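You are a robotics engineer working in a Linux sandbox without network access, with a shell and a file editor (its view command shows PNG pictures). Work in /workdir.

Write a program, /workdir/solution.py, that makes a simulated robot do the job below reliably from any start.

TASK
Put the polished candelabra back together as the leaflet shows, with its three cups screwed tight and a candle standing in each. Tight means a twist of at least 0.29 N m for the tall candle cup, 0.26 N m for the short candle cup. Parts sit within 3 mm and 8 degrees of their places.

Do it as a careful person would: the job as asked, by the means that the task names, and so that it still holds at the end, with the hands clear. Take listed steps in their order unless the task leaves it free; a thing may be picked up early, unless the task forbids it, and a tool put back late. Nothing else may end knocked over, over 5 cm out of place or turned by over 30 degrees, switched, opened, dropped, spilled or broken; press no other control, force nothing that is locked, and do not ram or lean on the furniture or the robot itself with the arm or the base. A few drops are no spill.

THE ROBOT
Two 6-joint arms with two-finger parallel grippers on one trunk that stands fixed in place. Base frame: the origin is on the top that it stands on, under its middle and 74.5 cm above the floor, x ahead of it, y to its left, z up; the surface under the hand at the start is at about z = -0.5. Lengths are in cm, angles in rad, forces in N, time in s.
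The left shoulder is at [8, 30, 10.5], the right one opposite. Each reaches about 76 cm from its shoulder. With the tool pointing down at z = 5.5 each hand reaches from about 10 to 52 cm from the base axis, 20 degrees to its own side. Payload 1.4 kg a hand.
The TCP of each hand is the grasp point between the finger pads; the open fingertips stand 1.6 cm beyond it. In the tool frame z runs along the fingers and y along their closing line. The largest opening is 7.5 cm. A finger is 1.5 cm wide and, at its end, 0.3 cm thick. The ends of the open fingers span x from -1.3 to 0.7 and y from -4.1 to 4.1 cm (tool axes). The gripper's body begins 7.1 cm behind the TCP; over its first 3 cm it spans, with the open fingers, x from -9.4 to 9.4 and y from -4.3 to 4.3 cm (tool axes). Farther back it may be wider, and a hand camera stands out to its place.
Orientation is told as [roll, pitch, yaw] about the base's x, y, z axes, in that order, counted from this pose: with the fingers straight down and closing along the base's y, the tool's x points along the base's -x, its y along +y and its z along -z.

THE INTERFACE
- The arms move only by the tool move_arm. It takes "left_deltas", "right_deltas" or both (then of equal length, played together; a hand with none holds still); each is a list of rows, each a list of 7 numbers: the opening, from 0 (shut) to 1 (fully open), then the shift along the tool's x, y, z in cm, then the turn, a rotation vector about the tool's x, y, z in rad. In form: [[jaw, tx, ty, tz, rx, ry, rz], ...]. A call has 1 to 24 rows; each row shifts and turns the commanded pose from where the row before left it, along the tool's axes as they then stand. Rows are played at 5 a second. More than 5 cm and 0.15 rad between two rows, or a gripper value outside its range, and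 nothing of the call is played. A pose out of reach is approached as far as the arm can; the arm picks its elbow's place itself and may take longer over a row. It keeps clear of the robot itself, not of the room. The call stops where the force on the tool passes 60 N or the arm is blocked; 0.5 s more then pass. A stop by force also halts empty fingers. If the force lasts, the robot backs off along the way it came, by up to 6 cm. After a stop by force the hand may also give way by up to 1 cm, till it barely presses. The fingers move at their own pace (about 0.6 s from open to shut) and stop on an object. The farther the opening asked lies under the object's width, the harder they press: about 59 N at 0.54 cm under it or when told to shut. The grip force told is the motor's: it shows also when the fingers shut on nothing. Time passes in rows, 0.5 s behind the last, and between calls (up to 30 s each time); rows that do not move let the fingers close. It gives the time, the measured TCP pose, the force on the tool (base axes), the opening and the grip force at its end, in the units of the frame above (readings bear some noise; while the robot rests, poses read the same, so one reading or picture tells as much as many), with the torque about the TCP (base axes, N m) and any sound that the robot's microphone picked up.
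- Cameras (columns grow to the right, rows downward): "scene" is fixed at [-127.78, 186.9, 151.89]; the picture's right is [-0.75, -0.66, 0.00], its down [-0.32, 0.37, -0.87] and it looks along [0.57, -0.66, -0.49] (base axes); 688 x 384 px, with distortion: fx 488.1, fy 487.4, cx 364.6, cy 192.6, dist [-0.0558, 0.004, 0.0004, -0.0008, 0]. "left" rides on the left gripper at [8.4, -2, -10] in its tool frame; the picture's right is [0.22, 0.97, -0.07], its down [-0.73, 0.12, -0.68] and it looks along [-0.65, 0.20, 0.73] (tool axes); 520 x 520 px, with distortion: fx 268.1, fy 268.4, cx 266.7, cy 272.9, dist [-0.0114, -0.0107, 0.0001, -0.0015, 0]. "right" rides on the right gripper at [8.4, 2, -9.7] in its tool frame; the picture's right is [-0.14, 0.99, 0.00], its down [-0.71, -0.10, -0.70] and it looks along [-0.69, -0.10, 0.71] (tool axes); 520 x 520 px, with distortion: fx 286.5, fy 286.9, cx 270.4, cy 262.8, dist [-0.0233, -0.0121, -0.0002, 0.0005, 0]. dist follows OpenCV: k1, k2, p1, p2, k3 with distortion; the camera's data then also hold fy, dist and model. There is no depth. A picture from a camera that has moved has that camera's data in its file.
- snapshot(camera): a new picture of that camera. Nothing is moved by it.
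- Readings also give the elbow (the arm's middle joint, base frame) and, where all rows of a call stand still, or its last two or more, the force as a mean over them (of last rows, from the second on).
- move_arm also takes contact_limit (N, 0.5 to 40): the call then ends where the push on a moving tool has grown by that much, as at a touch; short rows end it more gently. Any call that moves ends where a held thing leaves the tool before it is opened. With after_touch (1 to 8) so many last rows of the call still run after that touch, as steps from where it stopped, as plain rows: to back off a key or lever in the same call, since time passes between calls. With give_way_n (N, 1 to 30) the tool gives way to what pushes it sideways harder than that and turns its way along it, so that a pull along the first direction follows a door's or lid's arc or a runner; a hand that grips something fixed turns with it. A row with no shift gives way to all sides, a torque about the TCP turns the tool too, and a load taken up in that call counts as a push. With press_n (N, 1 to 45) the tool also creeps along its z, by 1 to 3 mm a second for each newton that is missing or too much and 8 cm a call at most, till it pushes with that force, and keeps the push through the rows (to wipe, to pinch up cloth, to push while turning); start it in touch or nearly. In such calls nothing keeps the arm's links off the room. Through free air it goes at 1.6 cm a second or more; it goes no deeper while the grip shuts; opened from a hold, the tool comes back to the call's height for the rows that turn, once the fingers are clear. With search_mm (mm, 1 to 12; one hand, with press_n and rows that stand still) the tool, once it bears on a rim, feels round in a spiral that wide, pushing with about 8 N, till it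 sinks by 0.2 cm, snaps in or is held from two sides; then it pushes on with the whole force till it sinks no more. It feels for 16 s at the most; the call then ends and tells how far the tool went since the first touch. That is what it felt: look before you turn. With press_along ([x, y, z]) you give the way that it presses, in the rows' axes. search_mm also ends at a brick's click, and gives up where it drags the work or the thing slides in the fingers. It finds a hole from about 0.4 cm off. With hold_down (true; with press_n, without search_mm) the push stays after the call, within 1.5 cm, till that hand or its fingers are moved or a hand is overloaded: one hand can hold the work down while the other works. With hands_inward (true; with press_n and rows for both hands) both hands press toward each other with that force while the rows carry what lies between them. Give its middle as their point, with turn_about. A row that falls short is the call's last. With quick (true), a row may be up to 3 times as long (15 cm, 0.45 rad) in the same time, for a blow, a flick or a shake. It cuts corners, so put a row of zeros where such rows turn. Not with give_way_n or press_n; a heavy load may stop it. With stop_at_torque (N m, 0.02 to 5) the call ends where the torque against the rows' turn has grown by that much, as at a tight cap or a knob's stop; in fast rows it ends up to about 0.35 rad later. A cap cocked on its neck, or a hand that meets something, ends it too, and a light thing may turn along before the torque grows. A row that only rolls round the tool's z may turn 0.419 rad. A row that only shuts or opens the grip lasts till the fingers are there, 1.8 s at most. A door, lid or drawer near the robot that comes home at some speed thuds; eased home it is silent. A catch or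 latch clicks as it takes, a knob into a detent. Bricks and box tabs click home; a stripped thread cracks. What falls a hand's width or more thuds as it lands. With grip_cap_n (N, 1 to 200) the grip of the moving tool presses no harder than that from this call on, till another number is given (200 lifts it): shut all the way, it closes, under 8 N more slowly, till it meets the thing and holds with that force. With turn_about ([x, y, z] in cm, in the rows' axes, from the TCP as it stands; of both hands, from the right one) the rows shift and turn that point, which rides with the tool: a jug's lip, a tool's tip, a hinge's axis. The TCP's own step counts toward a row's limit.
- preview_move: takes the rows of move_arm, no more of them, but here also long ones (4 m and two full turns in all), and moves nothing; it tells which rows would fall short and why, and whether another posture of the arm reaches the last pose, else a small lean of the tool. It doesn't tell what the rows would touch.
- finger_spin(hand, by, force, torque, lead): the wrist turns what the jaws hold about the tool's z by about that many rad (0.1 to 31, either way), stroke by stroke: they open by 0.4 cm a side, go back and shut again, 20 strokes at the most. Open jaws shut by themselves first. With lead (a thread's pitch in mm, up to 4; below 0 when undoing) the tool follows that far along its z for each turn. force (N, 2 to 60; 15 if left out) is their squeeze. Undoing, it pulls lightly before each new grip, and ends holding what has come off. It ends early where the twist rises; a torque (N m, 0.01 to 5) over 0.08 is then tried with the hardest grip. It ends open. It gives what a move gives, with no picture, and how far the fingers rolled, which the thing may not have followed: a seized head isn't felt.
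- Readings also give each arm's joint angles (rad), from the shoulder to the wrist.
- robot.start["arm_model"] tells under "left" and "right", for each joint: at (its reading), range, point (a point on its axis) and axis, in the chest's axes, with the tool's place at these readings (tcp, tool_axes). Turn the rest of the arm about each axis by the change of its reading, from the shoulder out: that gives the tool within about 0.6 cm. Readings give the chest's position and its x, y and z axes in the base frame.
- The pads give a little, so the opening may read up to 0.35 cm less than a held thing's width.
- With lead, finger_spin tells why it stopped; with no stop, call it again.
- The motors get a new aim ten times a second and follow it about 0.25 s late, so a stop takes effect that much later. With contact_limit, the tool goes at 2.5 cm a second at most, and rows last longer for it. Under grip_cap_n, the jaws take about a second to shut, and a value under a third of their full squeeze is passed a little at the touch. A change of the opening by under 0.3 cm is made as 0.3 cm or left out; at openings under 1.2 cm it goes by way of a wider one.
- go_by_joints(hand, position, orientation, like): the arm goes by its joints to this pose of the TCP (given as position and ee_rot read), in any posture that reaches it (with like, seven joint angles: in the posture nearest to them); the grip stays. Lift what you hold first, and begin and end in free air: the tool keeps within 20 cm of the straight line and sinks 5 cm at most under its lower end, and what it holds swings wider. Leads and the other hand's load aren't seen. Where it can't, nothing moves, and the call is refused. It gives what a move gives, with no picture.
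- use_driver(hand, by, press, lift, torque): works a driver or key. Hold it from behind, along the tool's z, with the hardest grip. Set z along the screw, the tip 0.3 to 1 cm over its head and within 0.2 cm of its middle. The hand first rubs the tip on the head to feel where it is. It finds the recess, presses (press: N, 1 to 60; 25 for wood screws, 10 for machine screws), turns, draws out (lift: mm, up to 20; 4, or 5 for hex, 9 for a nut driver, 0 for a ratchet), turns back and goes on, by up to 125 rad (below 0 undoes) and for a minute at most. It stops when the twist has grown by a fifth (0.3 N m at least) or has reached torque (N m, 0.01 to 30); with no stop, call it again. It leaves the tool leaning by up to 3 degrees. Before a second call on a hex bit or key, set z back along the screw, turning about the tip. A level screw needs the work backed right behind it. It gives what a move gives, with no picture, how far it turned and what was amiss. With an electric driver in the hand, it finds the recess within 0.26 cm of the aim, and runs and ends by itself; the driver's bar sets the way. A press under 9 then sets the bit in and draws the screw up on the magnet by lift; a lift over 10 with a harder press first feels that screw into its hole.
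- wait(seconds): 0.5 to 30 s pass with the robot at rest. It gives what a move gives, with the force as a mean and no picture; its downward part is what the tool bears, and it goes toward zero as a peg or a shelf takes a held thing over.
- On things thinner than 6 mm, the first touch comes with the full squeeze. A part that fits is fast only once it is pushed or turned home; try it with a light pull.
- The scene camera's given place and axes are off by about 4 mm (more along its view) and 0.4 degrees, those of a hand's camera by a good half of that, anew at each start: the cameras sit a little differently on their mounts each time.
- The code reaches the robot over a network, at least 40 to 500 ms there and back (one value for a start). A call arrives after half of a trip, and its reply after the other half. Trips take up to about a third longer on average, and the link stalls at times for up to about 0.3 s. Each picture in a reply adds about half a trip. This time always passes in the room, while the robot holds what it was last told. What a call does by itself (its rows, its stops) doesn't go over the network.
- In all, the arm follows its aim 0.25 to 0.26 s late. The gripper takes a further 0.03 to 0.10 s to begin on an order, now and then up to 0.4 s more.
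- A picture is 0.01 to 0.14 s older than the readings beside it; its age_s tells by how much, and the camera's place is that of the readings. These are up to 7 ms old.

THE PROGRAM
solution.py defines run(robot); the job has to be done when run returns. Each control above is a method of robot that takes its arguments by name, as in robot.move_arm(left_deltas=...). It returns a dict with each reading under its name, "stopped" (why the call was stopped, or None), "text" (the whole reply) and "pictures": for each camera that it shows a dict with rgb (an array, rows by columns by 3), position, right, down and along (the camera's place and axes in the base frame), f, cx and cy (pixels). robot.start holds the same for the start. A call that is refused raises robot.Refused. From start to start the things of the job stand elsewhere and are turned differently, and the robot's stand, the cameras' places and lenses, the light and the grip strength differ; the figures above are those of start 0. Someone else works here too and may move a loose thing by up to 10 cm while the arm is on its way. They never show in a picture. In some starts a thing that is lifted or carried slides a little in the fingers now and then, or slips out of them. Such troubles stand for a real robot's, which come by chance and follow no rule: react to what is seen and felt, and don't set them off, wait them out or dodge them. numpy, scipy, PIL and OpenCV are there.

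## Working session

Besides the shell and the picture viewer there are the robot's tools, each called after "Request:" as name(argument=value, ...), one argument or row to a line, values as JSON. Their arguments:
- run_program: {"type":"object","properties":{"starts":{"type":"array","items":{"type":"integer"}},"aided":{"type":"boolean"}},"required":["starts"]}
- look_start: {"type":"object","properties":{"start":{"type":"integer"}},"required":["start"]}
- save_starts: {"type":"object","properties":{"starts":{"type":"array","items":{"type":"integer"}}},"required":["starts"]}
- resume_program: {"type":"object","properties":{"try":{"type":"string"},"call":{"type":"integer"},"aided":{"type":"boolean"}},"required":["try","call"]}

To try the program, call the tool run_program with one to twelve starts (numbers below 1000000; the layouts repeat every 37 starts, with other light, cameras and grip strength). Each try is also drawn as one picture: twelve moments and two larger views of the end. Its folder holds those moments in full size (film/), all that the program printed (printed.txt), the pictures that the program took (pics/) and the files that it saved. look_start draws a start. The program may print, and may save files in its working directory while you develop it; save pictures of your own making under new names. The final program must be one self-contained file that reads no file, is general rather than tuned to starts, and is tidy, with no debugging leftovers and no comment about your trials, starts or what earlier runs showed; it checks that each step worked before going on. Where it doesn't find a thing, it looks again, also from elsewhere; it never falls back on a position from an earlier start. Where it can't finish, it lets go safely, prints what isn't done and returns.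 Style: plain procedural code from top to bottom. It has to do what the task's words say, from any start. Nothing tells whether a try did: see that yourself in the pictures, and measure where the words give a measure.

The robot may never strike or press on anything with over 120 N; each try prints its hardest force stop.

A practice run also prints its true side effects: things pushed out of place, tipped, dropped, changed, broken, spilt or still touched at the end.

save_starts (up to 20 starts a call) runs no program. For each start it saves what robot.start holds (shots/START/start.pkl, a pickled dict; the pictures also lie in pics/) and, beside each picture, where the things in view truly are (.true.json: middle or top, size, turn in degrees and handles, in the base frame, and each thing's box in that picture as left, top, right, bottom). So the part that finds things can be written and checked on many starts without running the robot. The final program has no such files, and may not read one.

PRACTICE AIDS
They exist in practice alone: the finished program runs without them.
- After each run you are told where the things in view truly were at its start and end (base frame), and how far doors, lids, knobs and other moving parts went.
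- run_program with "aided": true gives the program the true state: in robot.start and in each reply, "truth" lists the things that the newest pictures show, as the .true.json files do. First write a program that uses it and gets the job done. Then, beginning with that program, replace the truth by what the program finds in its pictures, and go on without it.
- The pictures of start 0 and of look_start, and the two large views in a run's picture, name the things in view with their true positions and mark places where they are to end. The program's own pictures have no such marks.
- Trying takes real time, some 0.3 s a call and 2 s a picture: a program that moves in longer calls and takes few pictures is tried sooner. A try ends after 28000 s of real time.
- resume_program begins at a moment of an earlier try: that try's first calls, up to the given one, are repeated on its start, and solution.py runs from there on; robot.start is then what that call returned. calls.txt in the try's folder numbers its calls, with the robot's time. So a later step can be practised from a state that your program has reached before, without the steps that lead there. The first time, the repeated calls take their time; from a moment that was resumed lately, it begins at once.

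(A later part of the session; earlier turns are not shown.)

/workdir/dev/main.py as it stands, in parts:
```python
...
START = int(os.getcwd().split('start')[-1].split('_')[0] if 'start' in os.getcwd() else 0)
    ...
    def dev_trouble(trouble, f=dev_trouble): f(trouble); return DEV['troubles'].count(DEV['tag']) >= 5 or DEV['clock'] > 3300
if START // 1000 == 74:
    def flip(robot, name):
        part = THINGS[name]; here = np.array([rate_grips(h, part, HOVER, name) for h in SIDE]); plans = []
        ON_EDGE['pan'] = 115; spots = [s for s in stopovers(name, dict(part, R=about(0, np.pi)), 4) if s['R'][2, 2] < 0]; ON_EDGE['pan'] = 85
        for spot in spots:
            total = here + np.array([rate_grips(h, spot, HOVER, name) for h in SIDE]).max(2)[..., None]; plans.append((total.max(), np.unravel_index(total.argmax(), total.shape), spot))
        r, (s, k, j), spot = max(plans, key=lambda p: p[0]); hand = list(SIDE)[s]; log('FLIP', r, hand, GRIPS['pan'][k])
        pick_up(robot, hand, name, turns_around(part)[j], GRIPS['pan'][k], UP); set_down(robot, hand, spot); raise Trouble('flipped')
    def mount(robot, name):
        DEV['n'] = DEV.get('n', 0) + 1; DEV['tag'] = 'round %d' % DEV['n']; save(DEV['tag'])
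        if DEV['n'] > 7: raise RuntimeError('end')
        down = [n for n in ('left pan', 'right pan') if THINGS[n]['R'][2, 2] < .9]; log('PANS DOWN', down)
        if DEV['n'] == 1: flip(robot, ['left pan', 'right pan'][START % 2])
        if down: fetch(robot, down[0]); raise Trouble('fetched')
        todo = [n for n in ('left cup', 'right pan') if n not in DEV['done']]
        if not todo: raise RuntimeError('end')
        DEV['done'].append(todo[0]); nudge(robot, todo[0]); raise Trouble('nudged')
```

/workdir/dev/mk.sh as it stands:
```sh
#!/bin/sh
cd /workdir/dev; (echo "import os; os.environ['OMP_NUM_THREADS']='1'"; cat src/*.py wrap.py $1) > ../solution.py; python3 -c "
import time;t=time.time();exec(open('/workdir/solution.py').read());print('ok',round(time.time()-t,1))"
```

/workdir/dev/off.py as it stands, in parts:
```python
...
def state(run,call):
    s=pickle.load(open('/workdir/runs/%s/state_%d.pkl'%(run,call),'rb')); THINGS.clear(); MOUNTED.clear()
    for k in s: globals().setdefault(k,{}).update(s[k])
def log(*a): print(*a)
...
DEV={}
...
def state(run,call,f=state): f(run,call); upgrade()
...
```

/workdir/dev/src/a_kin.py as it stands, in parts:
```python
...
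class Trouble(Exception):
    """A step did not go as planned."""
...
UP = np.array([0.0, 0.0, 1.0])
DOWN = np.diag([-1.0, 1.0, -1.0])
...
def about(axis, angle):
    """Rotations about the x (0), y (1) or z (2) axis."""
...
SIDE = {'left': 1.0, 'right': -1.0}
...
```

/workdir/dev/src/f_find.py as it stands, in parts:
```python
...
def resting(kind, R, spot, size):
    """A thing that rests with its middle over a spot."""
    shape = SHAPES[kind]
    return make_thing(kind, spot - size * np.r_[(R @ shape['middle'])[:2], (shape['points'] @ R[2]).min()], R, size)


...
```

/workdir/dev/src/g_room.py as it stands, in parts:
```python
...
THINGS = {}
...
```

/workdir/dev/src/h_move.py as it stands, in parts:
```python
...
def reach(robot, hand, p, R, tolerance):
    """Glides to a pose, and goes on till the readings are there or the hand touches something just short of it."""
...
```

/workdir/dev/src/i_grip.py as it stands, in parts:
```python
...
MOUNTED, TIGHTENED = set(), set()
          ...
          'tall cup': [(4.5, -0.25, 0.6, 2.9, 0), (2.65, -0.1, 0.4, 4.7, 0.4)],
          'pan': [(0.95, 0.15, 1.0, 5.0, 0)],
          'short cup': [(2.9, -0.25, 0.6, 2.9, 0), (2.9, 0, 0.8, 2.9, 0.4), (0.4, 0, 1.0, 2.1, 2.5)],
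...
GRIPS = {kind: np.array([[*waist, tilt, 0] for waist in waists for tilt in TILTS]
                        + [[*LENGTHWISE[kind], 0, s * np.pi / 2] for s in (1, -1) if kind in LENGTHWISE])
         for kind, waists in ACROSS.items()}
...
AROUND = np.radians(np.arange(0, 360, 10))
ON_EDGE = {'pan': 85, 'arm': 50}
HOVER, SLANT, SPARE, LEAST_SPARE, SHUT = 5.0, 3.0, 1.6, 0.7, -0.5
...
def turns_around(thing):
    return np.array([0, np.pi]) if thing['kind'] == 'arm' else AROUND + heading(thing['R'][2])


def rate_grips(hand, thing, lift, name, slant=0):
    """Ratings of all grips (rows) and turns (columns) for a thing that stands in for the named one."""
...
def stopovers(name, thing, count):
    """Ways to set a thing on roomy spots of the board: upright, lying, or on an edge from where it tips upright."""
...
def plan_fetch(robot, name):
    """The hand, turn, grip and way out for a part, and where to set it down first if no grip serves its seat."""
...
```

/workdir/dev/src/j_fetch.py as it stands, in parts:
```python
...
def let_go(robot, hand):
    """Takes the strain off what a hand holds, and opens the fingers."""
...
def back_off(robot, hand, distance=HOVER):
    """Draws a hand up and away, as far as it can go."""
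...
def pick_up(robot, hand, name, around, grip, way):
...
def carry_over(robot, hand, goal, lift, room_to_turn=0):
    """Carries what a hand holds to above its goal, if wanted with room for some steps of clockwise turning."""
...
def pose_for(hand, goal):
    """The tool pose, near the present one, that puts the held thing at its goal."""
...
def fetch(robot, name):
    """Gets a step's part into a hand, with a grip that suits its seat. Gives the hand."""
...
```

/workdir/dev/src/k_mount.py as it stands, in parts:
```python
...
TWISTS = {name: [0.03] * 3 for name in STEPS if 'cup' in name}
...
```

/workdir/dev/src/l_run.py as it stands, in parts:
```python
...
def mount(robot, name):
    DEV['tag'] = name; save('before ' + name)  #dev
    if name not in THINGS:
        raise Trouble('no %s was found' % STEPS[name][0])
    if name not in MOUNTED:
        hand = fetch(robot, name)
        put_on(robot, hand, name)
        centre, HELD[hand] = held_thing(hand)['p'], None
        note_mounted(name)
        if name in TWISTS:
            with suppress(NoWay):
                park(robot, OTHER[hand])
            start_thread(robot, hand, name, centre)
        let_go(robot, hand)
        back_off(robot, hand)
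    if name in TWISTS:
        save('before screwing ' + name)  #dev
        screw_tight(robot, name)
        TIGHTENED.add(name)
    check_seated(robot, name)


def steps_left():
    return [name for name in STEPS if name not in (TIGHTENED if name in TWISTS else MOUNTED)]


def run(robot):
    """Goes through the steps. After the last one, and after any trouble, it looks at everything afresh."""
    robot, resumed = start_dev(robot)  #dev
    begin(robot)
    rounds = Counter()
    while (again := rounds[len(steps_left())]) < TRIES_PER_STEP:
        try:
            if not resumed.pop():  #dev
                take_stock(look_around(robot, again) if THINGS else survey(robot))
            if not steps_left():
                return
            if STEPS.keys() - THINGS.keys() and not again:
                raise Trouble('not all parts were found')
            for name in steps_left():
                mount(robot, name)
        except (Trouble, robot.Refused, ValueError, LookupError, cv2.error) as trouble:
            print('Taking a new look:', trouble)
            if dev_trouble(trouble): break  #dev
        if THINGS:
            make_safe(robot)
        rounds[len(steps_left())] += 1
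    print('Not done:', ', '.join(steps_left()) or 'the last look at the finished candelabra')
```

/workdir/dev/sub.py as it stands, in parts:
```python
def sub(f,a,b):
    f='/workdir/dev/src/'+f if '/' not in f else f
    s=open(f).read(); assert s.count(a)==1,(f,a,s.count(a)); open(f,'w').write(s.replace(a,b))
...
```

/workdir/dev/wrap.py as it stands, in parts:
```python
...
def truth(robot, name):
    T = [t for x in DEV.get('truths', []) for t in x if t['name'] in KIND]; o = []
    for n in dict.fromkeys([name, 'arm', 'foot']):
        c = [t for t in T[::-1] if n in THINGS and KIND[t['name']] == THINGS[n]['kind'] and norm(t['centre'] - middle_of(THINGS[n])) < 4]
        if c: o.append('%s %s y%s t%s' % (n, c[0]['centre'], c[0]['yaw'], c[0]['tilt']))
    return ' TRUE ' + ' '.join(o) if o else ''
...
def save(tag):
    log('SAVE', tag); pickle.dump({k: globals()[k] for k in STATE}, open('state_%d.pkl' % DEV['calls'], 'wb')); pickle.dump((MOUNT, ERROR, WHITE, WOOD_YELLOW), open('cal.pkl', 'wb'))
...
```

Request:
run_program(
  starts=[74000,74003,74006,74009],
  aided=true,
)

```text
start 74000: the program ran to its end; ended at 536 s after 241 calls; force stops 0; side effects: none; picture: runs/031_start74000/film.png
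truly, at the start (base frame, cm): turned stem middle [19.9, 1.2, 3.2], turned -64.0 degrees; scrolled arm middle [48.1, 20.7, 1.5], turned -94.0 degrees; short striped candle middle [41.3, -16.0, 6.0], turned -115.0 degrees; drip pan middle [30.3, 27.2, 0.9], turned 72.0 degrees; short striped candle middle [41.1, -21.1, 6.0], turned -28.0 degrees; drip pan middle [46.5, -10.6, 0.9], turned 120.0 degrees; short striped candle middle [40.8, -26.3, 6.0], turned -98.0 degrees; tall candle cup middle [19.8, -22.2, 2.9], turned -26.0 degrees; short candle cup middle [28.5, -32.4, 0.9], turned 149.0 degrees; green project board middle [32.9, 3.3, 1.1], turned -93.0 degrees; candelabra foot middle [32.9, 3.3, 5.9], turned -93.0 degrees; candelabra leaflet middle [60.9, 1.9, 12.8], turned -93.0 degrees; yellow t-shirt middle [20.2, -54.2, 1.7], its own corners (two of the hem, then the upper outer ends) [[15.1, -56.3, -0.2], [20.7, -53.6, -0.3], [23.2, -60.5, -0.4], [16.4, -42.5, -0.3]], the middle of its top edge [25.0, -50.9, -0.3], 22% lying open
truly, at the end (base frame, cm): scrolled arm middle [48.1, 20.7, 1.5], turned -94.0 degrees; short striped candle middle [41.3, -16.0, 6.0], turned -115.0 degrees; drip pan middle [30.3, 27.2, 0.9], turned 72.0 degrees; short striped candle middle [41.1, -21.1, 6.0], turned -28.0 degrees; drip pan middle [43.9, -7.7, 0.9], turned 122.0 degrees; short striped candle middle [40.8, -26.3, 6.0], turned -98.0 degrees; tall candle cup middle [19.8, -22.2, 2.9], turned -26.0 degrees; short candle cup middle [16.5, 26.3, 0.9], turned 3.0 degrees; short candle cup middle [28.5, -32.4, 0.9], turned 149.0 degrees
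Taking a new look: there is no free way for the left arm
Taking a new look: nudged
Taking a new look: nudged

start 74003: the program ran to its end; ended at 529 s after 232 calls; force stops 0; side effects: none; picture: runs/031_start74003/film.png
truly, at the start (base frame, cm): turned stem middle [24.1, 3.0, 3.4], turned -160.0 degrees; scrolled arm middle [48.3, 18.3, 1.6], turned -133.0 degrees; short striped candle middle [41.2, -19.0, 6.3], turned 74.0 degrees; drip pan middle [34.1, -8.5, 1.0], turned 7.0 degrees; short striped candle middle [40.3, -24.3, 6.3], turned 56.0 degrees; drip pan middle [49.3, 0.1, 1.0], turned -115.0 degrees; short striped candle middle [39.5, -29.7, 6.3], turned 50.0 degrees; tall candle cup middle [20.9, -25.1, 3.1], turned 68.0 degrees; short candle cup middle [24.3, 32.1, 1.8], turned 72.0 degrees; short candle cup middle [10.6, -16.5, 1.0], turned -35.0 degrees; candelabra leaflet middle [60.8, -14.8, 12.8], turned -99.0 degrees; candelabra foot middle [34.7, 1.8, 6.2], turned -99.0 degrees; green project board middle [34.7, 1.8, 1.2], turned -99.0 degrees; yellow t-shirt middle [15.6, -53.8, 1.7], its own corners (two of the hem, then the upper outer ends) [[10.3, -55.3, -0.1], [16.1, -53.3, -0.3], [17.9, -60.5, -0.3], [13.2, -41.8, -0.3]], the middle of its top edge [20.7, -51.1, -0.3], 22% lying open; tumbler middle [40.0, 73.9, 21.3], turned 171.0 degrees
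truly, at the end (base frame, cm): turned stem middle [24.1, 3.0, 3.4], turned -160.0 degrees; scrolled arm middle [48.3, 18.3, 1.6], turned -133.0 degrees; short striped candle middle [41.2, -19.0, 6.3], turned 74.0 degrees; drip pan middle [32.1, -11.6, 1.0], turned 15.0 degrees; short striped candle middle [40.3, -24.3, 6.3], turned 56.0 degrees; short striped candle middle [39.5, -29.7, 6.3], turned 50.0 degrees; tall candle cup middle [20.9, -25.1, 3.1], turned 68.0 degrees; short candle cup middle [26.9, 30.5, 1.8], turned 67.0 degrees; short candle cup middle [10.6, -16.5, 1.0], turned -35.0 degrees
Taking a new look: there is no free way for the left arm
Taking a new look: nudged
Taking a new look: nudged

start 74006: the program ran to its end; ended at 511 s after 233 calls; force stops 0; side effects: none; picture: runs/031_start74006/film.png
truly, at the start (base frame, cm): turned stem middle [20.6, -19.5, 3.6], turned -15.0 degrees; scrolled arm middle [38.2, 19.0, 1.8], turned 134.0 degrees; short striped candle middle [45.8, -17.6, 6.5], turned -61.0 degrees; drip pan middle [28.4, 21.0, 1.2], turned -175.0 degrees; short striped candle middle [46.6, -23.0, 6.5], turned 71.0 degrees; drip pan middle [45.7, -9.1, 1.2], turned 33.0 degrees; short striped candle middle [47.4, -28.3, 6.5], turned -96.0 degrees; tall candle cup middle [24.5, -4.8, 3.3], turned 4.0 degrees; short candle cup middle [19.0, 16.7, 2.0], turned -100.0 degrees; short candle cup middle [20.3, -0.7, 2.0], turned 130.0 degrees; candelabra foot middle [33.2, 0.4, 6.3], turned -82.0 degrees; yellow t-shirt middle [32.0, -58.5, 1.9], its own corners (two of the hem, then the upper outer ends) [[27.4, -61.5, 0.0], [32.3, -57.8, -0.1], [36.1, -64.1, -0.2], [26.0, -47.8, -0.1]], the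 middle of its top edge [36.0, -54.3, -0.1], 22% lying open; green project board middle [33.2, 0.4, 1.3], turned -82.0 degrees; candelabra leaflet middle [61.0, 4.5, 13.0], turned -82.0 degrees
truly, at the end (base frame, cm): turned stem middle [20.6, -19.5, 3.6], turned -15.0 degrees; scrolled arm middle [38.2, 19.0, 1.8], turned 134.0 degrees; short striped candle middle [45.8, -17.6, 6.5], turned -61.0 degrees; drip pan middle [28.4, 21.0, 1.2], turned -175.0 degrees; short striped candle middle [46.6, -23.0, 6.5], turned 71.0 degrees; drip pan middle [41.9, -9.6, 1.2], turned 35.0 degrees; short striped candle middle [47.4, -28.3, 6.5], turned -96.0 degrees; tall candle cup middle [24.5, -4.8, 3.3], turned 4.0 degrees; short candle cup middle [22.5, 16.0, 2.0], turned -105.0 degrees; short candle cup middle [20.3, -0.7, 2.0], turned 130.0 degrees
truly, parts that move: citrus press lever turns from 0 (shut) to 62 (open) degrees: -0 at the start, -0 to -0 on the way, -0 at the end
Taking a new look: there is no free way for the left arm
Taking a new look: nudged
Taking a new look: nudged

start 74009: the program ran to its end; ended at 549 s after 235 calls; force stops 0; side effects: none; picture: runs/031_start74009/film.png
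truly, at the start (base frame, cm): turned stem middle [20.9, 1.0, 2.7], turned -151.0 degrees; scrolled arm middle [48.0, 23.7, 1.1], turned -87.0 degrees; short striped candle middle [43.3, -17.0, 5.5], turned -69.0 degrees; drip pan middle [48.3, -2.4, 0.5], turned -112.0 degrees; short striped candle middle [42.8, -22.1, 5.5], turned 172.0 degrees; drip pan middle [34.2, -11.0, 0.5], turned 36.0 degrees; short striped candle middle [42.3, -27.1, 5.5], turned -73.0 degrees; short candle cup middle [26.8, 30.4, 1.3], turned -64.0 degrees; short candle cup middle [24.6, 11.9, 1.3], turned -130.0 degrees; candelabra foot middle [36.0, 2.3, 5.4], turned -96.0 degrees; green project board middle [36.0, 2.3, 0.7], turned -96.0 degrees; yellow t-shirt middle [20.3, -54.4, 1.3], its own corners (two of the hem, then the upper outer ends) [[15.0, -56.2, -0.6], [20.7, -53.8, -0.7], [22.9, -60.9, -0.8], [17.1, -42.5, -0.7]], the middle of its top edge [25.2, -51.4, -0.7], 22% lying open; candelabra leaflet middle [64.0, -0.6, 12.4], turned -96.0 degrees
truly, at the end (base frame, cm): turned stem middle [20.9, 1.0, 2.7], turned -151.0 degrees; scrolled arm middle [48.0, 23.7, 1.1], turned -87.0 degrees; short striped candle middle [43.3, -17.0, 5.5], turned -69.0 degrees; drip pan middle [48.3, -2.4, 0.5], turned -112.0 degrees; short striped candle middle [42.8, -22.1, 5.5], turned 172.0 degrees; drip pan middle [33.4, -14.6, 0.5], turned 40.0 degrees; short striped candle middle [42.3, -27.1, 5.5], turned -73.0 degrees; tall candle cup middle [18.5, -21.9, 2.5], turned 117.0 degrees; short candle cup middle [29.5, 30.2, 1.3], turned -26.0 degrees; short candle cup middle [24.6, 11.9, 1.3], turned -130.0 degrees
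Taking a new look: there is no free way for the left arm
Taking a new look: nudged
Taking a new look: nudged
```

```bash
cd /workdir/runs; for r in 031*; do echo $r; grep -E 'FLIP|TROUBLE|held|pick look|set down|watch' $r/log.txt | head -6 | cut -c1-200; done
```

```text
031_start74000
[38 73s c36] FLIP -inf left [ 0.95  0.15  1.    5.    0.   -3.1   0.  ]
[38 73s c38] TROUBLE round 1 there is no free way for the left arm 
[85 216s c79] TROUBLE round 2 nudged 
[167 398s c120] TROUBLE round 3 nudged 
031_start74003
[38 74s c34] FLIP -inf left [ 0.95  0.15  1.    5.    0.   -3.1   0.  ]
[38 74s c38] TROUBLE round 1 there is no free way for the left arm 
[78 210s c67] TROUBLE round 2 nudged 
[160 389s c92] TROUBLE round 3 nudged 
031_start74006
[38 72s c30] FLIP -inf left [ 0.95  0.15  1.    5.    0.   -3.1   0.  ]
[38 72s c33] TROUBLE round 1 there is no free way for the left arm 
[79 205s c60] TROUBLE round 2 nudged 
[160 377s c84] TROUBLE round 3 nudged 
031_start74009
[38 78s c28] FLIP -inf left [ 0.95  0.15  1.    5.    0.   -3.1   0.  ]
[38 78s c31] TROUBLE round 1 there is no free way for the left arm 
[80 216s c56] TROUBLE round 2 nudged 
[162 402s c81] TROUBLE round 3 nudged 
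```

```bash
cd /workdir/dev; cat > /tmp/c5.py <<'EOF'
exec(open('/workdir/dev/off.py').read())
is_allowed=lambda *a:True
for r in '031_start74000','031_start74003','031_start74006','031_start74009':
    state(r,38)
    for name in 'left pan','right pan':
        part = THINGS[name]; here = np.array([rate_grips(h, part, HOVER, name) for h in SIDE]); o=[]
        for a in 95,100,105,110:
            ON_EDGE['pan'] = a; spots = [s for s in stopovers(name, dict(part, R=about(0, np.pi)), 4) if s['R'][2, 2] < 0]; ON_EDGE['pan'] = 85
            o.append(max((here + np.array([rate_grips(h, spot, HOVER, name) for h in SIDE]).max(2)[..., None]).max() for spot in spots))
        print(r,name,np.array(o))
        THINGS[name]=resting('pan',about(0,np.pi),np.r_[part['p'][:2],THINGS['board']['p'][2]],part['size']); print(plan_fetch(None,name) is not None); THINGS[name]=part
EOF
OMP_NUM_THREADS=1 python3 /tmp/c5.py | cut -c1-200
```

```text
031_start74000 left pan [-5.43 -9.61  -inf  -inf]
False
031_start74000 right pan [-6.65  -inf  -inf  -inf]
False
031_start74003 left pan [-5.79  -inf  -inf  -inf]
False
031_start74003 right pan [-5.11  -inf  -inf  -inf]
False
031_start74006 left pan [-6.15  -inf  -inf  -inf]
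False
031_start74006 right pan [-6.8 -inf -inf -inf]
False
031_start74009 left pan [-7.14  -inf  -inf  -inf]
False
031_start74009 right pan [-6.19  -inf  -inf  -inf]
False
```

```bash
cd /workdir/dev; python3 - <<'EOF'
exec(open('sub.py').read())
sub('i_grip.py',"'pan': [(0.95, 0.15, 1.0, 5.0, 0)],","'pan': [(0.95, 0.15, 1.0, 5.0, 0), (0.72, 0.4, 1.3, 5.0, 2)],")
sub('i_grip.py',"ON_EDGE = {'pan': 85,","ON_EDGE = {'pan': 95,")
EOF
cat > /tmp/c5.py <<'EOF'
exec(open('/workdir/dev/off.py').read())
is_allowed=lambda *a:True
for r in '031_start74000','031_start74003','031_start74006','031_start74009':
    state(r,38)
    for name in 'left pan','right pan':
      part = THINGS[name]
      for ON_EDGE['pan'] in 85,95:
        THINGS[name]=resting('pan',about(0,np.pi),np.r_[part['p'][:2],THINGS['board']['p'][2]],part['size']); 
        if plan_fetch(None,name) is None: print('none')
        THINGS[name]=part
EOF
OMP_NUM_THREADS=1 python3 /tmp/c5.py | cut -c1-200
```

```text
plan left pan left [ 0.72  0.4   1.3   5.    2.   -2.3   0.  ] -7.5 here -3.0 slant 0.0 refused 0 (array([31.54, 29.44,  2.85]), array([ 0.  , -1.  ,  0.09]))
plan left pan left [ 0.72  0.4   1.3   5.    2.   -2.3   0.  ] -6.1 here -3.0 slant 0.0 refused 0 (array([31.54, 28.31,  3.  ]), array([ 0.  ,  1.  , -0.09]))
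plan right pan left [ 0.72  0.4   1.3   5.    2.   -2.3   0.  ] -16.7 here -8.7 slant 0.0 refused 0 (array([22.7 , 17.07,  2.85]), array([0.86, 0.5 , 0.09]))
plan right pan left [ 0.72  0.4   1.3   5.    2.   -2.4   0.  ] -16.0 here -2.4 slant 0.0 refused 0 (array([22.9 , 16.86,  3.  ]), array([ 0.5 ,  0.86, -0.09]))
plan left pan left [ 0.72  0.4   1.3   5.    2.   -2.3   0.  ] -9.2 here -5.1 slant 0.0 refused 0 (array([38.23, 28.87,  3.04]), array([ 0.  , -1.  ,  0.09]))
plan left pan left [ 0.72  0.4   1.3   5.    2.   -2.3   0.  ] -8.0 here -5.1 slant 0.0 refused 0 (array([38.23, 27.71,  3.2 ]), array([ 0.  ,  1.  , -0.09]))
plan right pan left [ 0.72  0.4   1.3   5.    2.   -2.3   0.  ] -9.1 here -5.1 slant 0.0 refused 0 (array([38.23, 28.87,  3.04]), array([ 0.  , -1.  ,  0.09]))
plan right pan left [ 0.72  0.4   1.3   5.    2.   -2.4   0.  ] -7.0 here -2.1 slant 0.0 refused 0 (array([38.23, 27.71,  3.2 ]), array([ 0.  ,  1.  , -0.09]))
none
plan left pan left [ 0.72  0.4   1.3   5.    2.   -2.4   0.  ] -15.6 here -2.2 slant 0.0 refused 0 (array([20.28, 25.89,  3.53]), array([ 0.  , -1.  , -0.09]))
none
plan right pan left [ 0.72  0.4   1.3   5.    2.   -2.4   0.  ] -10.9 here -2.2 slant 0.0 refused 0 (array([18.24, 24.4 ,  3.53]), array([ 0.  ,  1.  , -0.09]))
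none
plan left pan left [ 0.72  0.4   1.3   5.    2.   -2.4   0.  ] -15.8 here -2.2 slant 0.0 refused 0 (array([ 23.72, -12.54,   2.57]), array([ 1.  , -0.  , -0.09]))
none
plan right pan left [ 0.72  0.4   1.3   5.    2.   -2.4   0.  ] -17.5 here -2.2 slant 0.0 refused 0 (array([24.56, -5.11,  2.57]), array([ 0.86,  0.5 , -0.09]))
```

```bash
cd /workdir/dev; python3 - <<'EOF'
s=open('main.py').read()
i=s.index("if START // 1000 == 74:")
s=s[:i]+'''if START // 1000 == 74:
    def plan_flip(name):
        part = THINGS[name]; here = np.array([rate_grips(h, part, HOVER, name) for h in SIDE]); edge = ON_EDGE['pan']
        ON_EDGE['pan'] = 122; spots = [s for s in stopovers(name, dict(part, R=about(0, np.pi)), 4) if s['R'][2, 2] < 0]; ON_EDGE['pan'] = edge
        for up in 3, 4, 5, 6, 8, 10:
            plans = []
            for spot in spots:
                spot = dict(spot, p=spot['p'] + up * UP)
                total = here + np.array([rate_grips(h, spot, 1, name) for h in SIDE]).max(2)[..., None]; plans.append((total.max(), np.unravel_index(total.argmax(), total.shape), spot))
            r, (s, k, j), spot = max(plans, key=lambda p: p[0]); hand = list(SIDE)[s]; log('FLIP', up, r, hand, GRIPS['pan'][k])
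            if r > -9: return hand, turns_around(part)[j], GRIPS['pan'][k], spot
    def flip(robot, name):
        hand, around, grip, spot = plan_flip(name)
        pick_up(robot, hand, name, around, grip, UP); carry_over(robot, hand, spot, 3); reach(robot, hand, *pose_for(hand, spot), 0.2); let_go(robot, hand); back_off(robot, hand); raise Trouble('flipped')
    def mount(robot, name):
        DEV['n'] = DEV.get('n', 0) + 1; DEV['tag'] = 'round %d' % DEV['n']; save(DEV['tag'])
        if DEV['n'] > 7: raise RuntimeError('end')
        down = [n for n in ('left pan', 'right pan') if THINGS[n]['R'][2, 2] < .9]; log('PANS DOWN', down, truth(robot, 'left pan'), truth(robot, 'right pan'))
        if down: DEV['done'].append(1); fetch(robot, down[0]); raise Trouble('fetched')
        if DEV['n'] > 4 or len(DEV['done']) > 1: raise RuntimeError('end')
        flip(robot, ['left pan', 'right pan'][(START + DEV['n'] // 2) % 2])
'''
open('main.py','w').write(s)
EOF
cat > /tmp/c6.py <<'EOF'
exec(open('/workdir/dev/off.py').read())
s=open('/workdir/dev/main.py').read(); START=74000; exec(s[s.index("if START // 1000 == 74:"):])
for r in '031_start74000','031_start74009':
    state(r,38); plan_flip('left pan')
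EOF
OMP_NUM_THREADS=1 python3 /tmp/c6.py; ./mk.sh main.py
```

```text
FLIP 3 -inf left [ 0.95  0.15  1.    5.    0.   -3.1   0.  ]
FLIP 4 -inf left [ 0.95  0.15  1.    5.    0.   -3.1   0.  ]
FLIP 5 -7.341193589614818 left [0.95 0.15 1.   5.   0.   0.9  0.  ]
FLIP 3 -inf left [ 0.95  0.15  1.    5.    0.   -3.1   0.  ]
FLIP 4 -inf left [ 0.95  0.15  1.    5.    0.   -3.1   0.  ]
FLIP 5 -inf left [ 0.95  0.15  1.    5.    0.   -3.1   0.  ]
FLIP 6 -4.591857957874492 left [0.95 0.15 1.   5.   0.   0.8  0.  ]
ok 0.5
```

Request:
run_program(
  starts=[74000,74003,74006,74009],
  aided=true,
)

```text
start 74000: the program ran to its end; ended at 777 s after 376 calls; force stops 0; side effects: none; picture: runs/032_start74000/film.png
truly, at the start (base frame, cm): turned stem middle [19.9, 1.2, 3.2], turned -64.0 degrees; scrolled arm middle [48.1, 20.7, 1.5], turned -94.0 degrees; short striped candle middle [41.3, -16.0, 6.0], turned -115.0 degrees; drip pan middle [30.3, 27.2, 0.9], turned 72.0 degrees; short striped candle middle [41.1, -21.1, 6.0], turned -28.0 degrees; drip pan middle [46.5, -10.6, 0.9], turned 120.0 degrees; short striped candle middle [40.8, -26.3, 6.0], turned -98.0 degrees; tall candle cup middle [19.8, -22.2, 2.9], turned -26.0 degrees; short candle cup middle [28.5, -32.4, 0.9], turned 149.0 degrees; green project board middle [32.9, 3.3, 1.1], turned -93.0 degrees; candelabra foot middle [32.9, 3.3, 5.9], turned -93.0 degrees; candelabra leaflet middle [60.9, 1.9, 12.8], turned -93.0 degrees; yellow t-shirt middle [20.2, -54.2, 1.7], its own corners (two of the hem, then the upper outer ends) [[15.1, -56.3, -0.2], [20.7, -53.6, -0.3], [23.2, -60.5, -0.4], [16.4, -42.5, -0.3]], the middle of its top edge [25.0, -50.9, -0.3], 22%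 lying open
truly, at the end (base frame, cm): turned stem middle [19.9, 1.2, 3.2], turned -64.0 degrees; scrolled arm middle [48.1, 20.7, 1.5], turned -94.0 degrees; short striped candle middle [41.3, -16.0, 6.0], turned -115.0 degrees; drip pan middle [30.9, 26.2, 0.9], turned -102.0 degrees; short striped candle middle [41.1, -21.1, 6.0], turned -28.0 degrees; drip pan middle [46.5, -10.6, 0.9], turned 120.0 degrees; short striped candle middle [40.8, -26.3, 6.0], turned -98.0 degrees; tall candle cup middle [19.8, -22.2, 2.9], turned -26.0 degrees; short candle cup middle [15.3, 25.0, 0.9], turned -20.0 degrees; short candle cup middle [28.5, -32.4, 0.9], turned 149.0 degrees
Taking a new look: flipped
Taking a new look: the pan did not stay as it was put
Taking a new look: the pan is no longer where it was
Taking a new look: the pan did not stay as it was put

start 74003: the program ran to its end; ended at 620 s after 300 calls; force stops 0; side effects: none; picture: runs/032_start74003/film.png
truly, at the start (base frame, cm): turned stem middle [24.1, 3.0, 3.4], turned -160.0 degrees; scrolled arm middle [48.3, 18.3, 1.6], turned -133.0 degrees; short striped candle middle [41.2, -19.0, 6.3], turned 74.0 degrees; drip pan middle [34.1, -8.5, 1.0], turned 7.0 degrees; short striped candle middle [40.3, -24.3, 6.3], turned 56.0 degrees; drip pan middle [49.3, 0.1, 1.0], turned -115.0 degrees; short striped candle middle [39.5, -29.7, 6.3], turned 50.0 degrees; tall candle cup middle [20.9, -25.1, 3.1], turned 68.0 degrees; short candle cup middle [24.3, 32.1, 1.8], turned 72.0 degrees; short candle cup middle [10.6, -16.5, 1.0], turned -35.0 degrees; candelabra leaflet middle [60.8, -14.8, 12.8], turned -99.0 degrees; candelabra foot middle [34.7, 1.8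, 6.2], turned -99.0 degrees; green project board middle [34.7, 1.8, 1.2], turned -99.0 degrees; yellow t-shirt middle [15.6, -53.8, 1.7], its own corners (two of the hem, then the upper outer ends) [[10.3, -55.3, -0.1], [16.1, -53.3, -0.3], [17.9, -60.5, -0.3], [13.2, -41.8, -0.3]], the middle of its top edge [20.7, -51.1, -0.3], 22% lying open; tumbler middle [40.0, 73.9, 21.3], turned 171.0 degrees
truly, at the end (base frame, cm): turned stem middle [24.1, 3.0, 3.4], turned -160.0 degrees; scrolled arm middle [48.3, 18.3, 1.6], turned -133.0 degrees; short striped candle middle [41.2, -19.0, 6.3], turned 74.0 degrees; drip pan middle [38.7, 25.8, 1.0], turned 43.0 degrees; short striped candle middle [40.3, -24.3, 6.3], turned 56.0 degrees; drip pan middle [49.3, 0.1, 1.0], turned -115.0 degrees; short striped candle middle [39.5, -29.7, 6.3], turned 50.0 degrees; tall candle cup middle [20.9, -25.1, 3.1], turned 68.0 degrees; short candle cup middle [24.3, 32.1, 1.8], turned 72.0 degrees; short candle cup middle [10.6, -16.5, 1.0], turned -35.0 degrees
Taking a new look: flipped
Taking a new look: the pan did not stay as it was put
Taking a new look: the pan did not stay as it was put

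start 74006: the program ran to its end; ended at 786 s after 392 calls; force stops 0; side effects: none; picture: runs/032_start74006/film.png
truly, at the start (base frame, cm): turned stem middle [20.6, -19.5, 3.6], turned -15.0 degrees; scrolled arm middle [38.2, 19.0, 1.8], turned 134.0 degrees; short striped candle middle [45.8, -17.6, 6.5], turned -61.0 degrees; drip pan middle [28.4, 21.0, 1.2], turned -175.0 degrees; short striped candle middle [46.6, -23.0, 6.5], turned 71.0 degrees; drip pan middle [45.7, -9.1, 1.2], turned 33.0 degrees; short striped candle middle [47.4, -28.3, 6.5], turned -96.0 degrees; tall candle cup middle [24.5, -4.8, 3.3], turned 4.0 degrees; short candle cup middle [19.0, 16.7, 2.0], turned -100.0 degrees; short candle cup middle [20.3, -0.7, 2.0], turned 130.0 degrees; candelabra foot middle [33.2, 0.4, 6.3], turned -82.0 degrees; yellow t-shirt middle [32.0, -58.5, 1.9], its own corners (two of the hem, then the upper outer ends) [[27.4, -61.5, 0.0], [32.3, -57.8, -0.1], [36.1, -64.1, -0.2], [26.0, -47.8, -0.1]], the middle of its top edge [36.0, -54.3, -0.1], 22% lying open; green project board middle [33.2, 0.4, 1.3], turned -82.0 degrees; candelabra leaflet middle [61.0, 4.5, 13.0], turned -82.0 degrees
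truly, at the end (base frame, cm): turned stem middle [20.6, -19.5, 3.6], turned -15.0 degrees; scrolled arm middle [38.2, 19.0, 1.8], turned 134.0 degrees; short striped candle middle [45.8, -17.6, 6.5], turned -61.0 degrees; drip pan middle [21.1, 23.0, 1.2], turned -132.0 degrees; short striped candle middle [46.6, -22.9, 6.5], turned 71.0 degrees; drip pan middle [42.3, -11.0, 1.2], turned 83.0 degrees; short striped candle middle [47.4, -28.3, 6.5], turned -96.0 degrees; tall candle cup middle [24.5, -4.8, 3.3], turned 4.0 degrees; short candle cup middle [19.0, 16.7, 2.0], turned -100.0 degrees; short candle cup middle [20.3, -0.7, 2.0], turned 130.0 degrees
truly, parts that move: citrus press lever turns from 0 (shut) to 62 (open) degrees: -0 at the start, -0 to -0 on the way, -0 at the end
Taking a new look: flipped
Taking a new look: the pan did not stay as it was put
Taking a new look: flipped
Taking a new look: the pan did not stay as it was put

start 74009: the program ran to its end; ended at 1174 s after 575 calls; force stops 0; side effects: none; picture: runs/032_start74009/film.png
truly, at the start (base frame, cm): turned stem middle [20.9, 1.0, 2.7], turned -151.0 degrees; scrolled arm middle [48.0, 23.7, 1.1], turned -87.0 degrees; short striped candle middle [43.3, -17.0, 5.5], turned -69.0 degrees; drip pan middle [48.3, -2.4, 0.5], turned -112.0 degrees; short striped candle middle [42.8, -22.1, 5.5], turned 172.0 degrees; drip pan middle [34.2, -11.0, 0.5], turned 36.0 degrees; short striped candle middle [42.3, -27.1, 5.5], turned -73.0 degrees; short candle cup middle [26.8, 30.4, 1.3], turned -64.0 degrees; short candle cup middle [24.6, 11.9, 1.3], turned -130.0 degrees; candelabra foot middle [36.0, 2.3, 5.4], turned -96.0 degrees; green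 project board middle [36.0, 2.3, 0.7], turned -96.0 degrees; yellow t-shirt middle [20.3, -54.4, 1.3], its own corners (two of the hem, then the upper outer ends) [[15.0, -56.2, -0.6], [20.7, -53.8, -0.7], [22.9, -60.9, -0.8], [17.1, -42.5, -0.7]], the middle of its top edge [25.2, -51.4, -0.7], 22% lying open; candelabra leaflet middle [64.0, -0.6, 12.4], turned -96.0 degrees
truly, at the end (base frame, cm): turned stem middle [21.0, 0.9, 2.7], turned -151.0 degrees; scrolled arm middle [48.0, 23.7, 1.1], turned -87.0 degrees; short striped candle middle [43.4, -17.0, 5.5], turned -69.0 degrees; short striped candle middle [42.8, -22.1, 5.5], turned 172.0 degrees; drip pan middle [30.3, -15.1, 0.5], turned -138.0 degrees; short striped candle middle [42.3, -27.1, 5.5], turned -73.0 degrees; tall candle cup middle [18.6, -21.9, 2.5], turned 117.0 degrees; short candle cup middle [26.8, 30.4, 1.3], turned -64.0 degrees; short candle cup middle [24.6, 11.9, 1.3], turned -130.0 degrees
Taking a new look: flipped
Taking a new look: the pan did not stay as it was put
Taking a new look: there is no free way for the right arm
Taking a new look: flipped
Taking a new look: fetched
```

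```bash
cd /workdir/runs; for r in 032*; do echo $r; grep -E 'PANS|TROUBLE|plan |set down|shut|suppressed|found (left|right) pan' $r/log.txt | sed -e 's/ arm \[[^]]*\] y[-0-9.]* t[0-9]*//g; s/ foot \[[^]]*\] y[-0-9.]* t[0-9]*//g' | grep -vE 'found.* 1\. *\]$' | cut -c1-170; done | head -120
```

```text
032_start74000
[38 73s c39] PANS DOWN []  TRUE left pan [30.3, 27.2, 0.9] y72.0 t0  TRUE right pan [46.5, -10.6, 0.9] y120.0 t0
[48 115s c77] shut [ 0.04 -0.02  0.09] lag [ 0.05  0.11 -0.02] F [-0.3  0.   0.7] T [ 0.03  0.02 -0.03] w 4.68 g 59
[56 129s c78] TROUBLE round 1 flipped 
[92 200s c100] found left pan [31.36 30.26  1.32] [-0.   -0.01 -1.  ]
[92 200s c100] PANS DOWN ['left pan']  TRUE left pan [32.1, 30.5, 0.9] y146.0 t180  TRUE right pan [46.5, -10.6, 0.9] y120.0 t0
[93 200s c109] plan left pan left [ 0.72  0.4   1.3   5.    2.   -2.3   0.  ] -5.2 here -2.3 slant 0.0 refused 0 (array([31.51, 28.31,  2.93]), array([ 0.  ,  1.  , -0.09
[103 242s c109] shut [0.02 0.06 0.02] lag [0.22 0.03 0.14] F [0.8 0.6 1.9] T [ 0.    0.08 -0.02] w 4.62 g 58
[126 267s c112] set down 42 0.26 [-0.14 -0.13 -0.03] [ 1.9 -0.4  1.8]
[126 267s c112] TROUBLE round 2 the pan did not stay as it was put 
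[198 409s c132] found left pan [31.22 29.71  1.39] [ 0.    0.01 -1.  ]
[198 409s c132] PANS DOWN ['left pan']  TRUE left pan [31.9, 29.9, 0.9] y104.0 t180  TRUE right pan [46.5, -10.6, 0.9] y120.0 t0
[199 409s c141] plan left pan left [ 0.95  0.15  1.    5.    0.   -2.3   0.  ] -5.8 here -2.1 slant 0.0 refused 0 (array([31.51, 28.31,  2.93]), array([ 0.  ,  1.  , -0.0
[201 440s c141] TROUBLE round 3 the pan is no longer where it was 
[271 572s c158] found left pan [24.13 29.43  1.33] [-0.   -0.01 -1.  ]
[271 572s c158] PANS DOWN ['left pan']  TRUE left pan [24.9, 29.7, 0.9] y107.0 t180  TRUE right pan [46.5, -10.6, 0.9] y120.0 t0
[272 572s c165] plan left pan left [ 0.72  0.4   1.3   5.    2.   -2.3   0.  ] -5.4 here -2.4 slant 0.0 refused 0 (array([31.51, 28.31,  2.93]), array([ 0.  ,  1.  , -0.0
[281 606s c165] shut [0.07 0.04 0.01] lag [ 0.16 -0.11  0.09] F [-1.   0.1  0.8] T [-0.02  0.    0.04] w 4.71 g 59
[302 630s c168] set down 116 0.25 [-0.31 -0.28 -0.  ] [  1.1  -0.3 -14.7]
[302 630s c168] TROUBLE round 4 the pan did not stay as it was put 
[376 777s c187] PANS DOWN []  TRUE left pan [30.9, 26.2, 0.9] y-102.0 t0  TRUE right pan [46.5, -10.6, 0.9] y120.0 t0
032_start74003
[38 74s c31] PANS DOWN []  TRUE left pan [49.3, 0.1, 1.0] y-115.0 t0  TRUE right pan [34.1, -8.5, 1.0] y7.0 t0
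[47 116s c80] shut [0.02 0.01 0.04] lag [ 0.07  0.06 -0.05] F [ 1.2 -1.2  1. ] T [ 0.02  0.   -0.03] w 4.88 g 52
[57 132s c81] TROUBLE round 1 flipped 
[94 205s c96] found left pan [26.93 18.89  1.35] [ 0. -0. -1.]
[94 205s c96] PANS DOWN ['left pan']  TRUE left pan [27.8, 18.6, 1.0] y15.0 t180  TRUE right pan [49.3, 0.1, 1.0] y-115.0 t0
[95 205s c105] plan left pan left [ 0.72  0.4   1.3   5.    2.   -2.3   0.  ] -5.2 here -2.1 slant 0.0 refused 0 (array([38.21, 27.68,  3.24]), array([ 0.  ,  1.  , -0.09
[107 241s c105] shut [0.03 0.16 0.09] lag [ 0.4  -0.05  0.44] F [1.  0.4 1. ] T [ 0.01 -0.03  0.02] w 4.81 g 52
[129 270s c109] set down 42 0.31 [-0.45  0.32 -0.25] [19.8  7.4 22.9]
[129 270s c109] TROUBLE round 2 the pan did not stay as it was put 
[200 411s c135] found left pan [37.73 28.41  1.62] [ 0.01  0.01 -1.  ]
[200 411s c135] PANS DOWN ['left pan']  TRUE left pan [38.6, 28.3, 1.0] y-37.0 t180  TRUE right pan [49.3, 0.1, 1.0] y-115.0 t0
[201 411s c143] plan left pan left [ 0.72  0.4   1.3   5.    2.   -2.3   0.  ] -5.3 here -2.1 slant 0.0 refused 0 (array([38.21, 27.68,  3.24]), array([ 0.  ,  1.  , -0.0
[210 453s c144] shut [ 0.01 -0.08 -0.03] lag [0.03 0.09 0.05] F [0.7 0.7 0. ] T [-0.01  0.    0.  ] w 4.93 g 52
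[214 460s c148] suppressed there is no free way for the right arm
[214 460s c152] suppressed there is no free way for the right arm
[230 478s c152] set down 83 0.22 [ 0.04  0.52 -0.02] [ 1.7 -0.3 -6. ]
[230 478s c152] TROUBLE round 3 the pan did not stay as it was put 
[300 620s c167] PANS DOWN []  TRUE left pan [38.7, 25.8, 1.0] y43.0 t0  TRUE right pan [49.3, 0.1, 1.0] y-115.0 t0
032_start74006
[38 72s c30] PANS DOWN []  TRUE left pan [28.4, 21.0, 1.2] y-175.0 t0  TRUE right pan [45.7, -9.1, 1.2] y33.0 t0
[48 115s c78] shut [-0.07  0.04 -0.05] lag [-0.12  0.08  0.01] F [-0.9  0.5  0.5] T [0.01 0.01 0.04] w 4.88 g 59
[57 131s c79] TROUBLE round 1 flipped 
[93 201s c104] found right pan [ 32.86 -18.4    1.66] [-0.  0. -1.]
[93 201s c104] PANS DOWN ['right pan']  TRUE left pan [45.7, -9.1, 1.2] y33.0 t0  TRUE right pan [33.5, -18.0, 1.2] y-17.0 t180
[94 201s c113] plan right pan right [0.72 0.4  1.3  5.   2.   2.6  0.  ] -6.7 here -3.3 slant 0.0 refused 0 (array([20.19, 24.68,  3.54]), array([ 0.  ,  1.  , -0.09]))
[103 243s c113] shut [0.   0.24 0.33] lag [0.04 0.35 0.61] F [ 1.7 -5.8  9.7] T [-0.11  0.03  0.06] w 5.00 g 59
[123 263s c114] set down 42 0.26 [0.68 1.08 0.03] [ 0.3  0.2 16.5]
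[123 263s c114] TROUBLE round 2 the pan did not stay as it was put 
[194 397s c135] PANS DOWN []  TRUE left pan [21.1, 23.0, 1.2] y-132.0 t0  TRUE right pan [45.7, -9.1, 1.2] y33.0 t0
[206 440s c179] shut [-0.01  0.02 -0.  ] lag [0.01 0.   0.03] F [-0.3 -0.6 -0.4] T [ 0.   -0.02  0.02] w 4.90 g 59
[216 456s c180] TROUBLE round 3 flipped 
[286 590s c195] found right pan [ 33.04 -18.18   1.76] [-0.  0. -1.]
[286 590s c195] PANS DOWN ['right pan']  TRUE left pan [21.1, 23.0, 1.2] y-132.0 t0  TRUE right pan [33.7, -17.9, 1.2] y71.0 t180
[287 590s c203] plan right pan right [0.72 0.4  1.3  5.   2.   2.6  0.  ] -13.7 here -3.1 slant 0.0 refused 0 (array([41.94, -9.35,  3.54]), array([ 0.5 ,  0.86, -0.09]))
[295 622s c203] shut [-0.15  0.2   0.32] lag [-0.16  0.06  0.59] F [ 0.1 -1.9  5. ] T [0.02 0.04 0.  ] w 4.90 g 59
[318 647s c204] set down 118 0.29 [ 0.21  0.16 -0.01] [ -0.4   0.5 -14.6]
[318 647s c204] TROUBLE round 4 the pan did not stay as it was put 
[392 786s c223] PANS DOWN []  TRUE left pan [21.1, 23.0, 1.2] y-132.0 t0  TRUE right pan [42.3, -11.0, 1.2] y83.0 t0
032_start74009
[38 78s c29] PANS DOWN []  TRUE left pan [48.3, -2.4, 0.5] y-112.0 t0  TRUE right pan [34.2, -11.0, 0.5] y36.0 t0
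[49 124s c80] shut [0.01 0.06 0.13] lag [-0.03  0.01 -0.02] F [-0.2  0.8  0.7] T [ 0.   -0.03  0.02] w 4.62 g 55
[61 141s c80] TROUBLE round 1 flipped 
[99 220s c103] found right pan [ 28.65 -14.02   0.86] [-0.01 -0.01 -1.  ]
[99 220s c103] PANS DOWN ['right pan']  TRUE left pan [48.3, -2.4, 0.5] y-112.0 t0  TRUE right pan [29.2, -13.7, 0.5] y51.0 t180
[100 220s c112] plan right pan left [0.72 0.4  1.3  5.   2.   2.6  0.  ] -13.0 here -3.1 slant 0.0 refused 0 (array([33.08, 19.16,  2.52]), array([ 0.5 ,  0.86, -0.09]))
[116 271s c112] shut [ 0.33 -0.52  0.21] lag [ 0.71 -0.64  1.33] F [-2.5 -2.3  9.3] T [-0.06  0.02 -0.01] w 4.54 g 56
[139 302s c114] set down 42 0.27 [-0.14 -0.32  0.06] [-1.3  1.9 -4.2]
[139 302s c114] TROUBLE round 2 the pan did not stay as it was put 
[209 451s c131] PANS DOWN []  TRUE left pan [33.4, 18.4, 0.5] y16.0 t0  TRUE right pan [48.3, -2.4, 0.5] y-112.0 t0
[220 497s c176] shut [-0.03  0.07 -0.  ] lag [0.07 0.17 0.22] F [0.4 0.8 0.9] T [-0.05 -0.02 -0.01] w 4.65 g 55
[222 499s c179] TROUBLE round 3 there is no free way for the right arm 
[318 676s c196] PANS DOWN []  TRUE left pan [48.3, -2.4, 0.5] y-112.0 t0  TRUE right pan [31.1, -14.4, 0.5] y-45.0 t0
[334 725s c245] shut [-0.02 -0.1  -0.03] lag [ 0.06 -0.01 -0.06] F [ 0.5 -0.1 -0.2] T [-0.03  0.01 -0.01] w 4.68 g 55
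[344 744s c248] TROUBLE round 4 flipped 
[415 890s c267] found right pan [ 28.44 -14.33   0.96] [ 0.  0. -1.]
[415 890s c267] PANS DOWN ['right pan']  TRUE left pan [48.3, -2.4, 0.5] y-112.0 t0  TRUE right pan [29.1, -14.0, 0.5] y117.0 t180
[416 890s c276] plan right pan left [0.72 0.4  1.3  5.   2.   2.6  0.  ] -13.5 here -3.7 slant 0.0 refused 0 (array([33.08, 19.16,  2.52]), array([ 0.5 ,  0.86, -0.09]))
[432 937s c277] shut [ 0.02 -0.52  0.14] lag [ 0.42 -0.74  1.31] F [-2.2 -0.8  8. ] T [-0.21  0.03  0.  ] w 4.65 g 54
[455 968s c278] set down 153 0.80 [0.96 0.13 0.15] [ 4.6 -2.3 -0.5]
[459 979s c279] plan right pan left [0.95 0.15 1.   5.   0.   0.9  0.  ] -1.3 here -0.7 slant 0.0 refused 0 None
[473 997s c279] shut [-0.02  0.03 -0.01] lag [ 0.04  0.24 -0.02] F [-0.1  0.1  1.8] T [0.01 0.01 0.01] w 4.56 g 54
[475 999s c279] TROUBLE round 5 fetched 
[575 1174s c301] PANS DOWN []  TRUE left pan [48.4, -2.4, 0.5] y-112.0 t0  TRUE right pan [30.3, -15.1, 0.5] y-138.0 t0
```

```bash
cd /workdir/dev; python3 - <<'EOF'
exec(open('sub.py').read())
sub('l_run.py',"""        TIGHTENED.add(name)
""","""        TIGHTENED.add(name)
        print('The %s is tight at %.2f N m.' % (name, TWISTS[name][-1] - np.median(TWISTS[name])))
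""")
sub('l_run.py',"""            if not steps_left():
                return
""","""            if not steps_left():
                print('The candelabra is together.')
                return
""")
EOF
./mk.sh main.py
```

```text
ok 0.6
```

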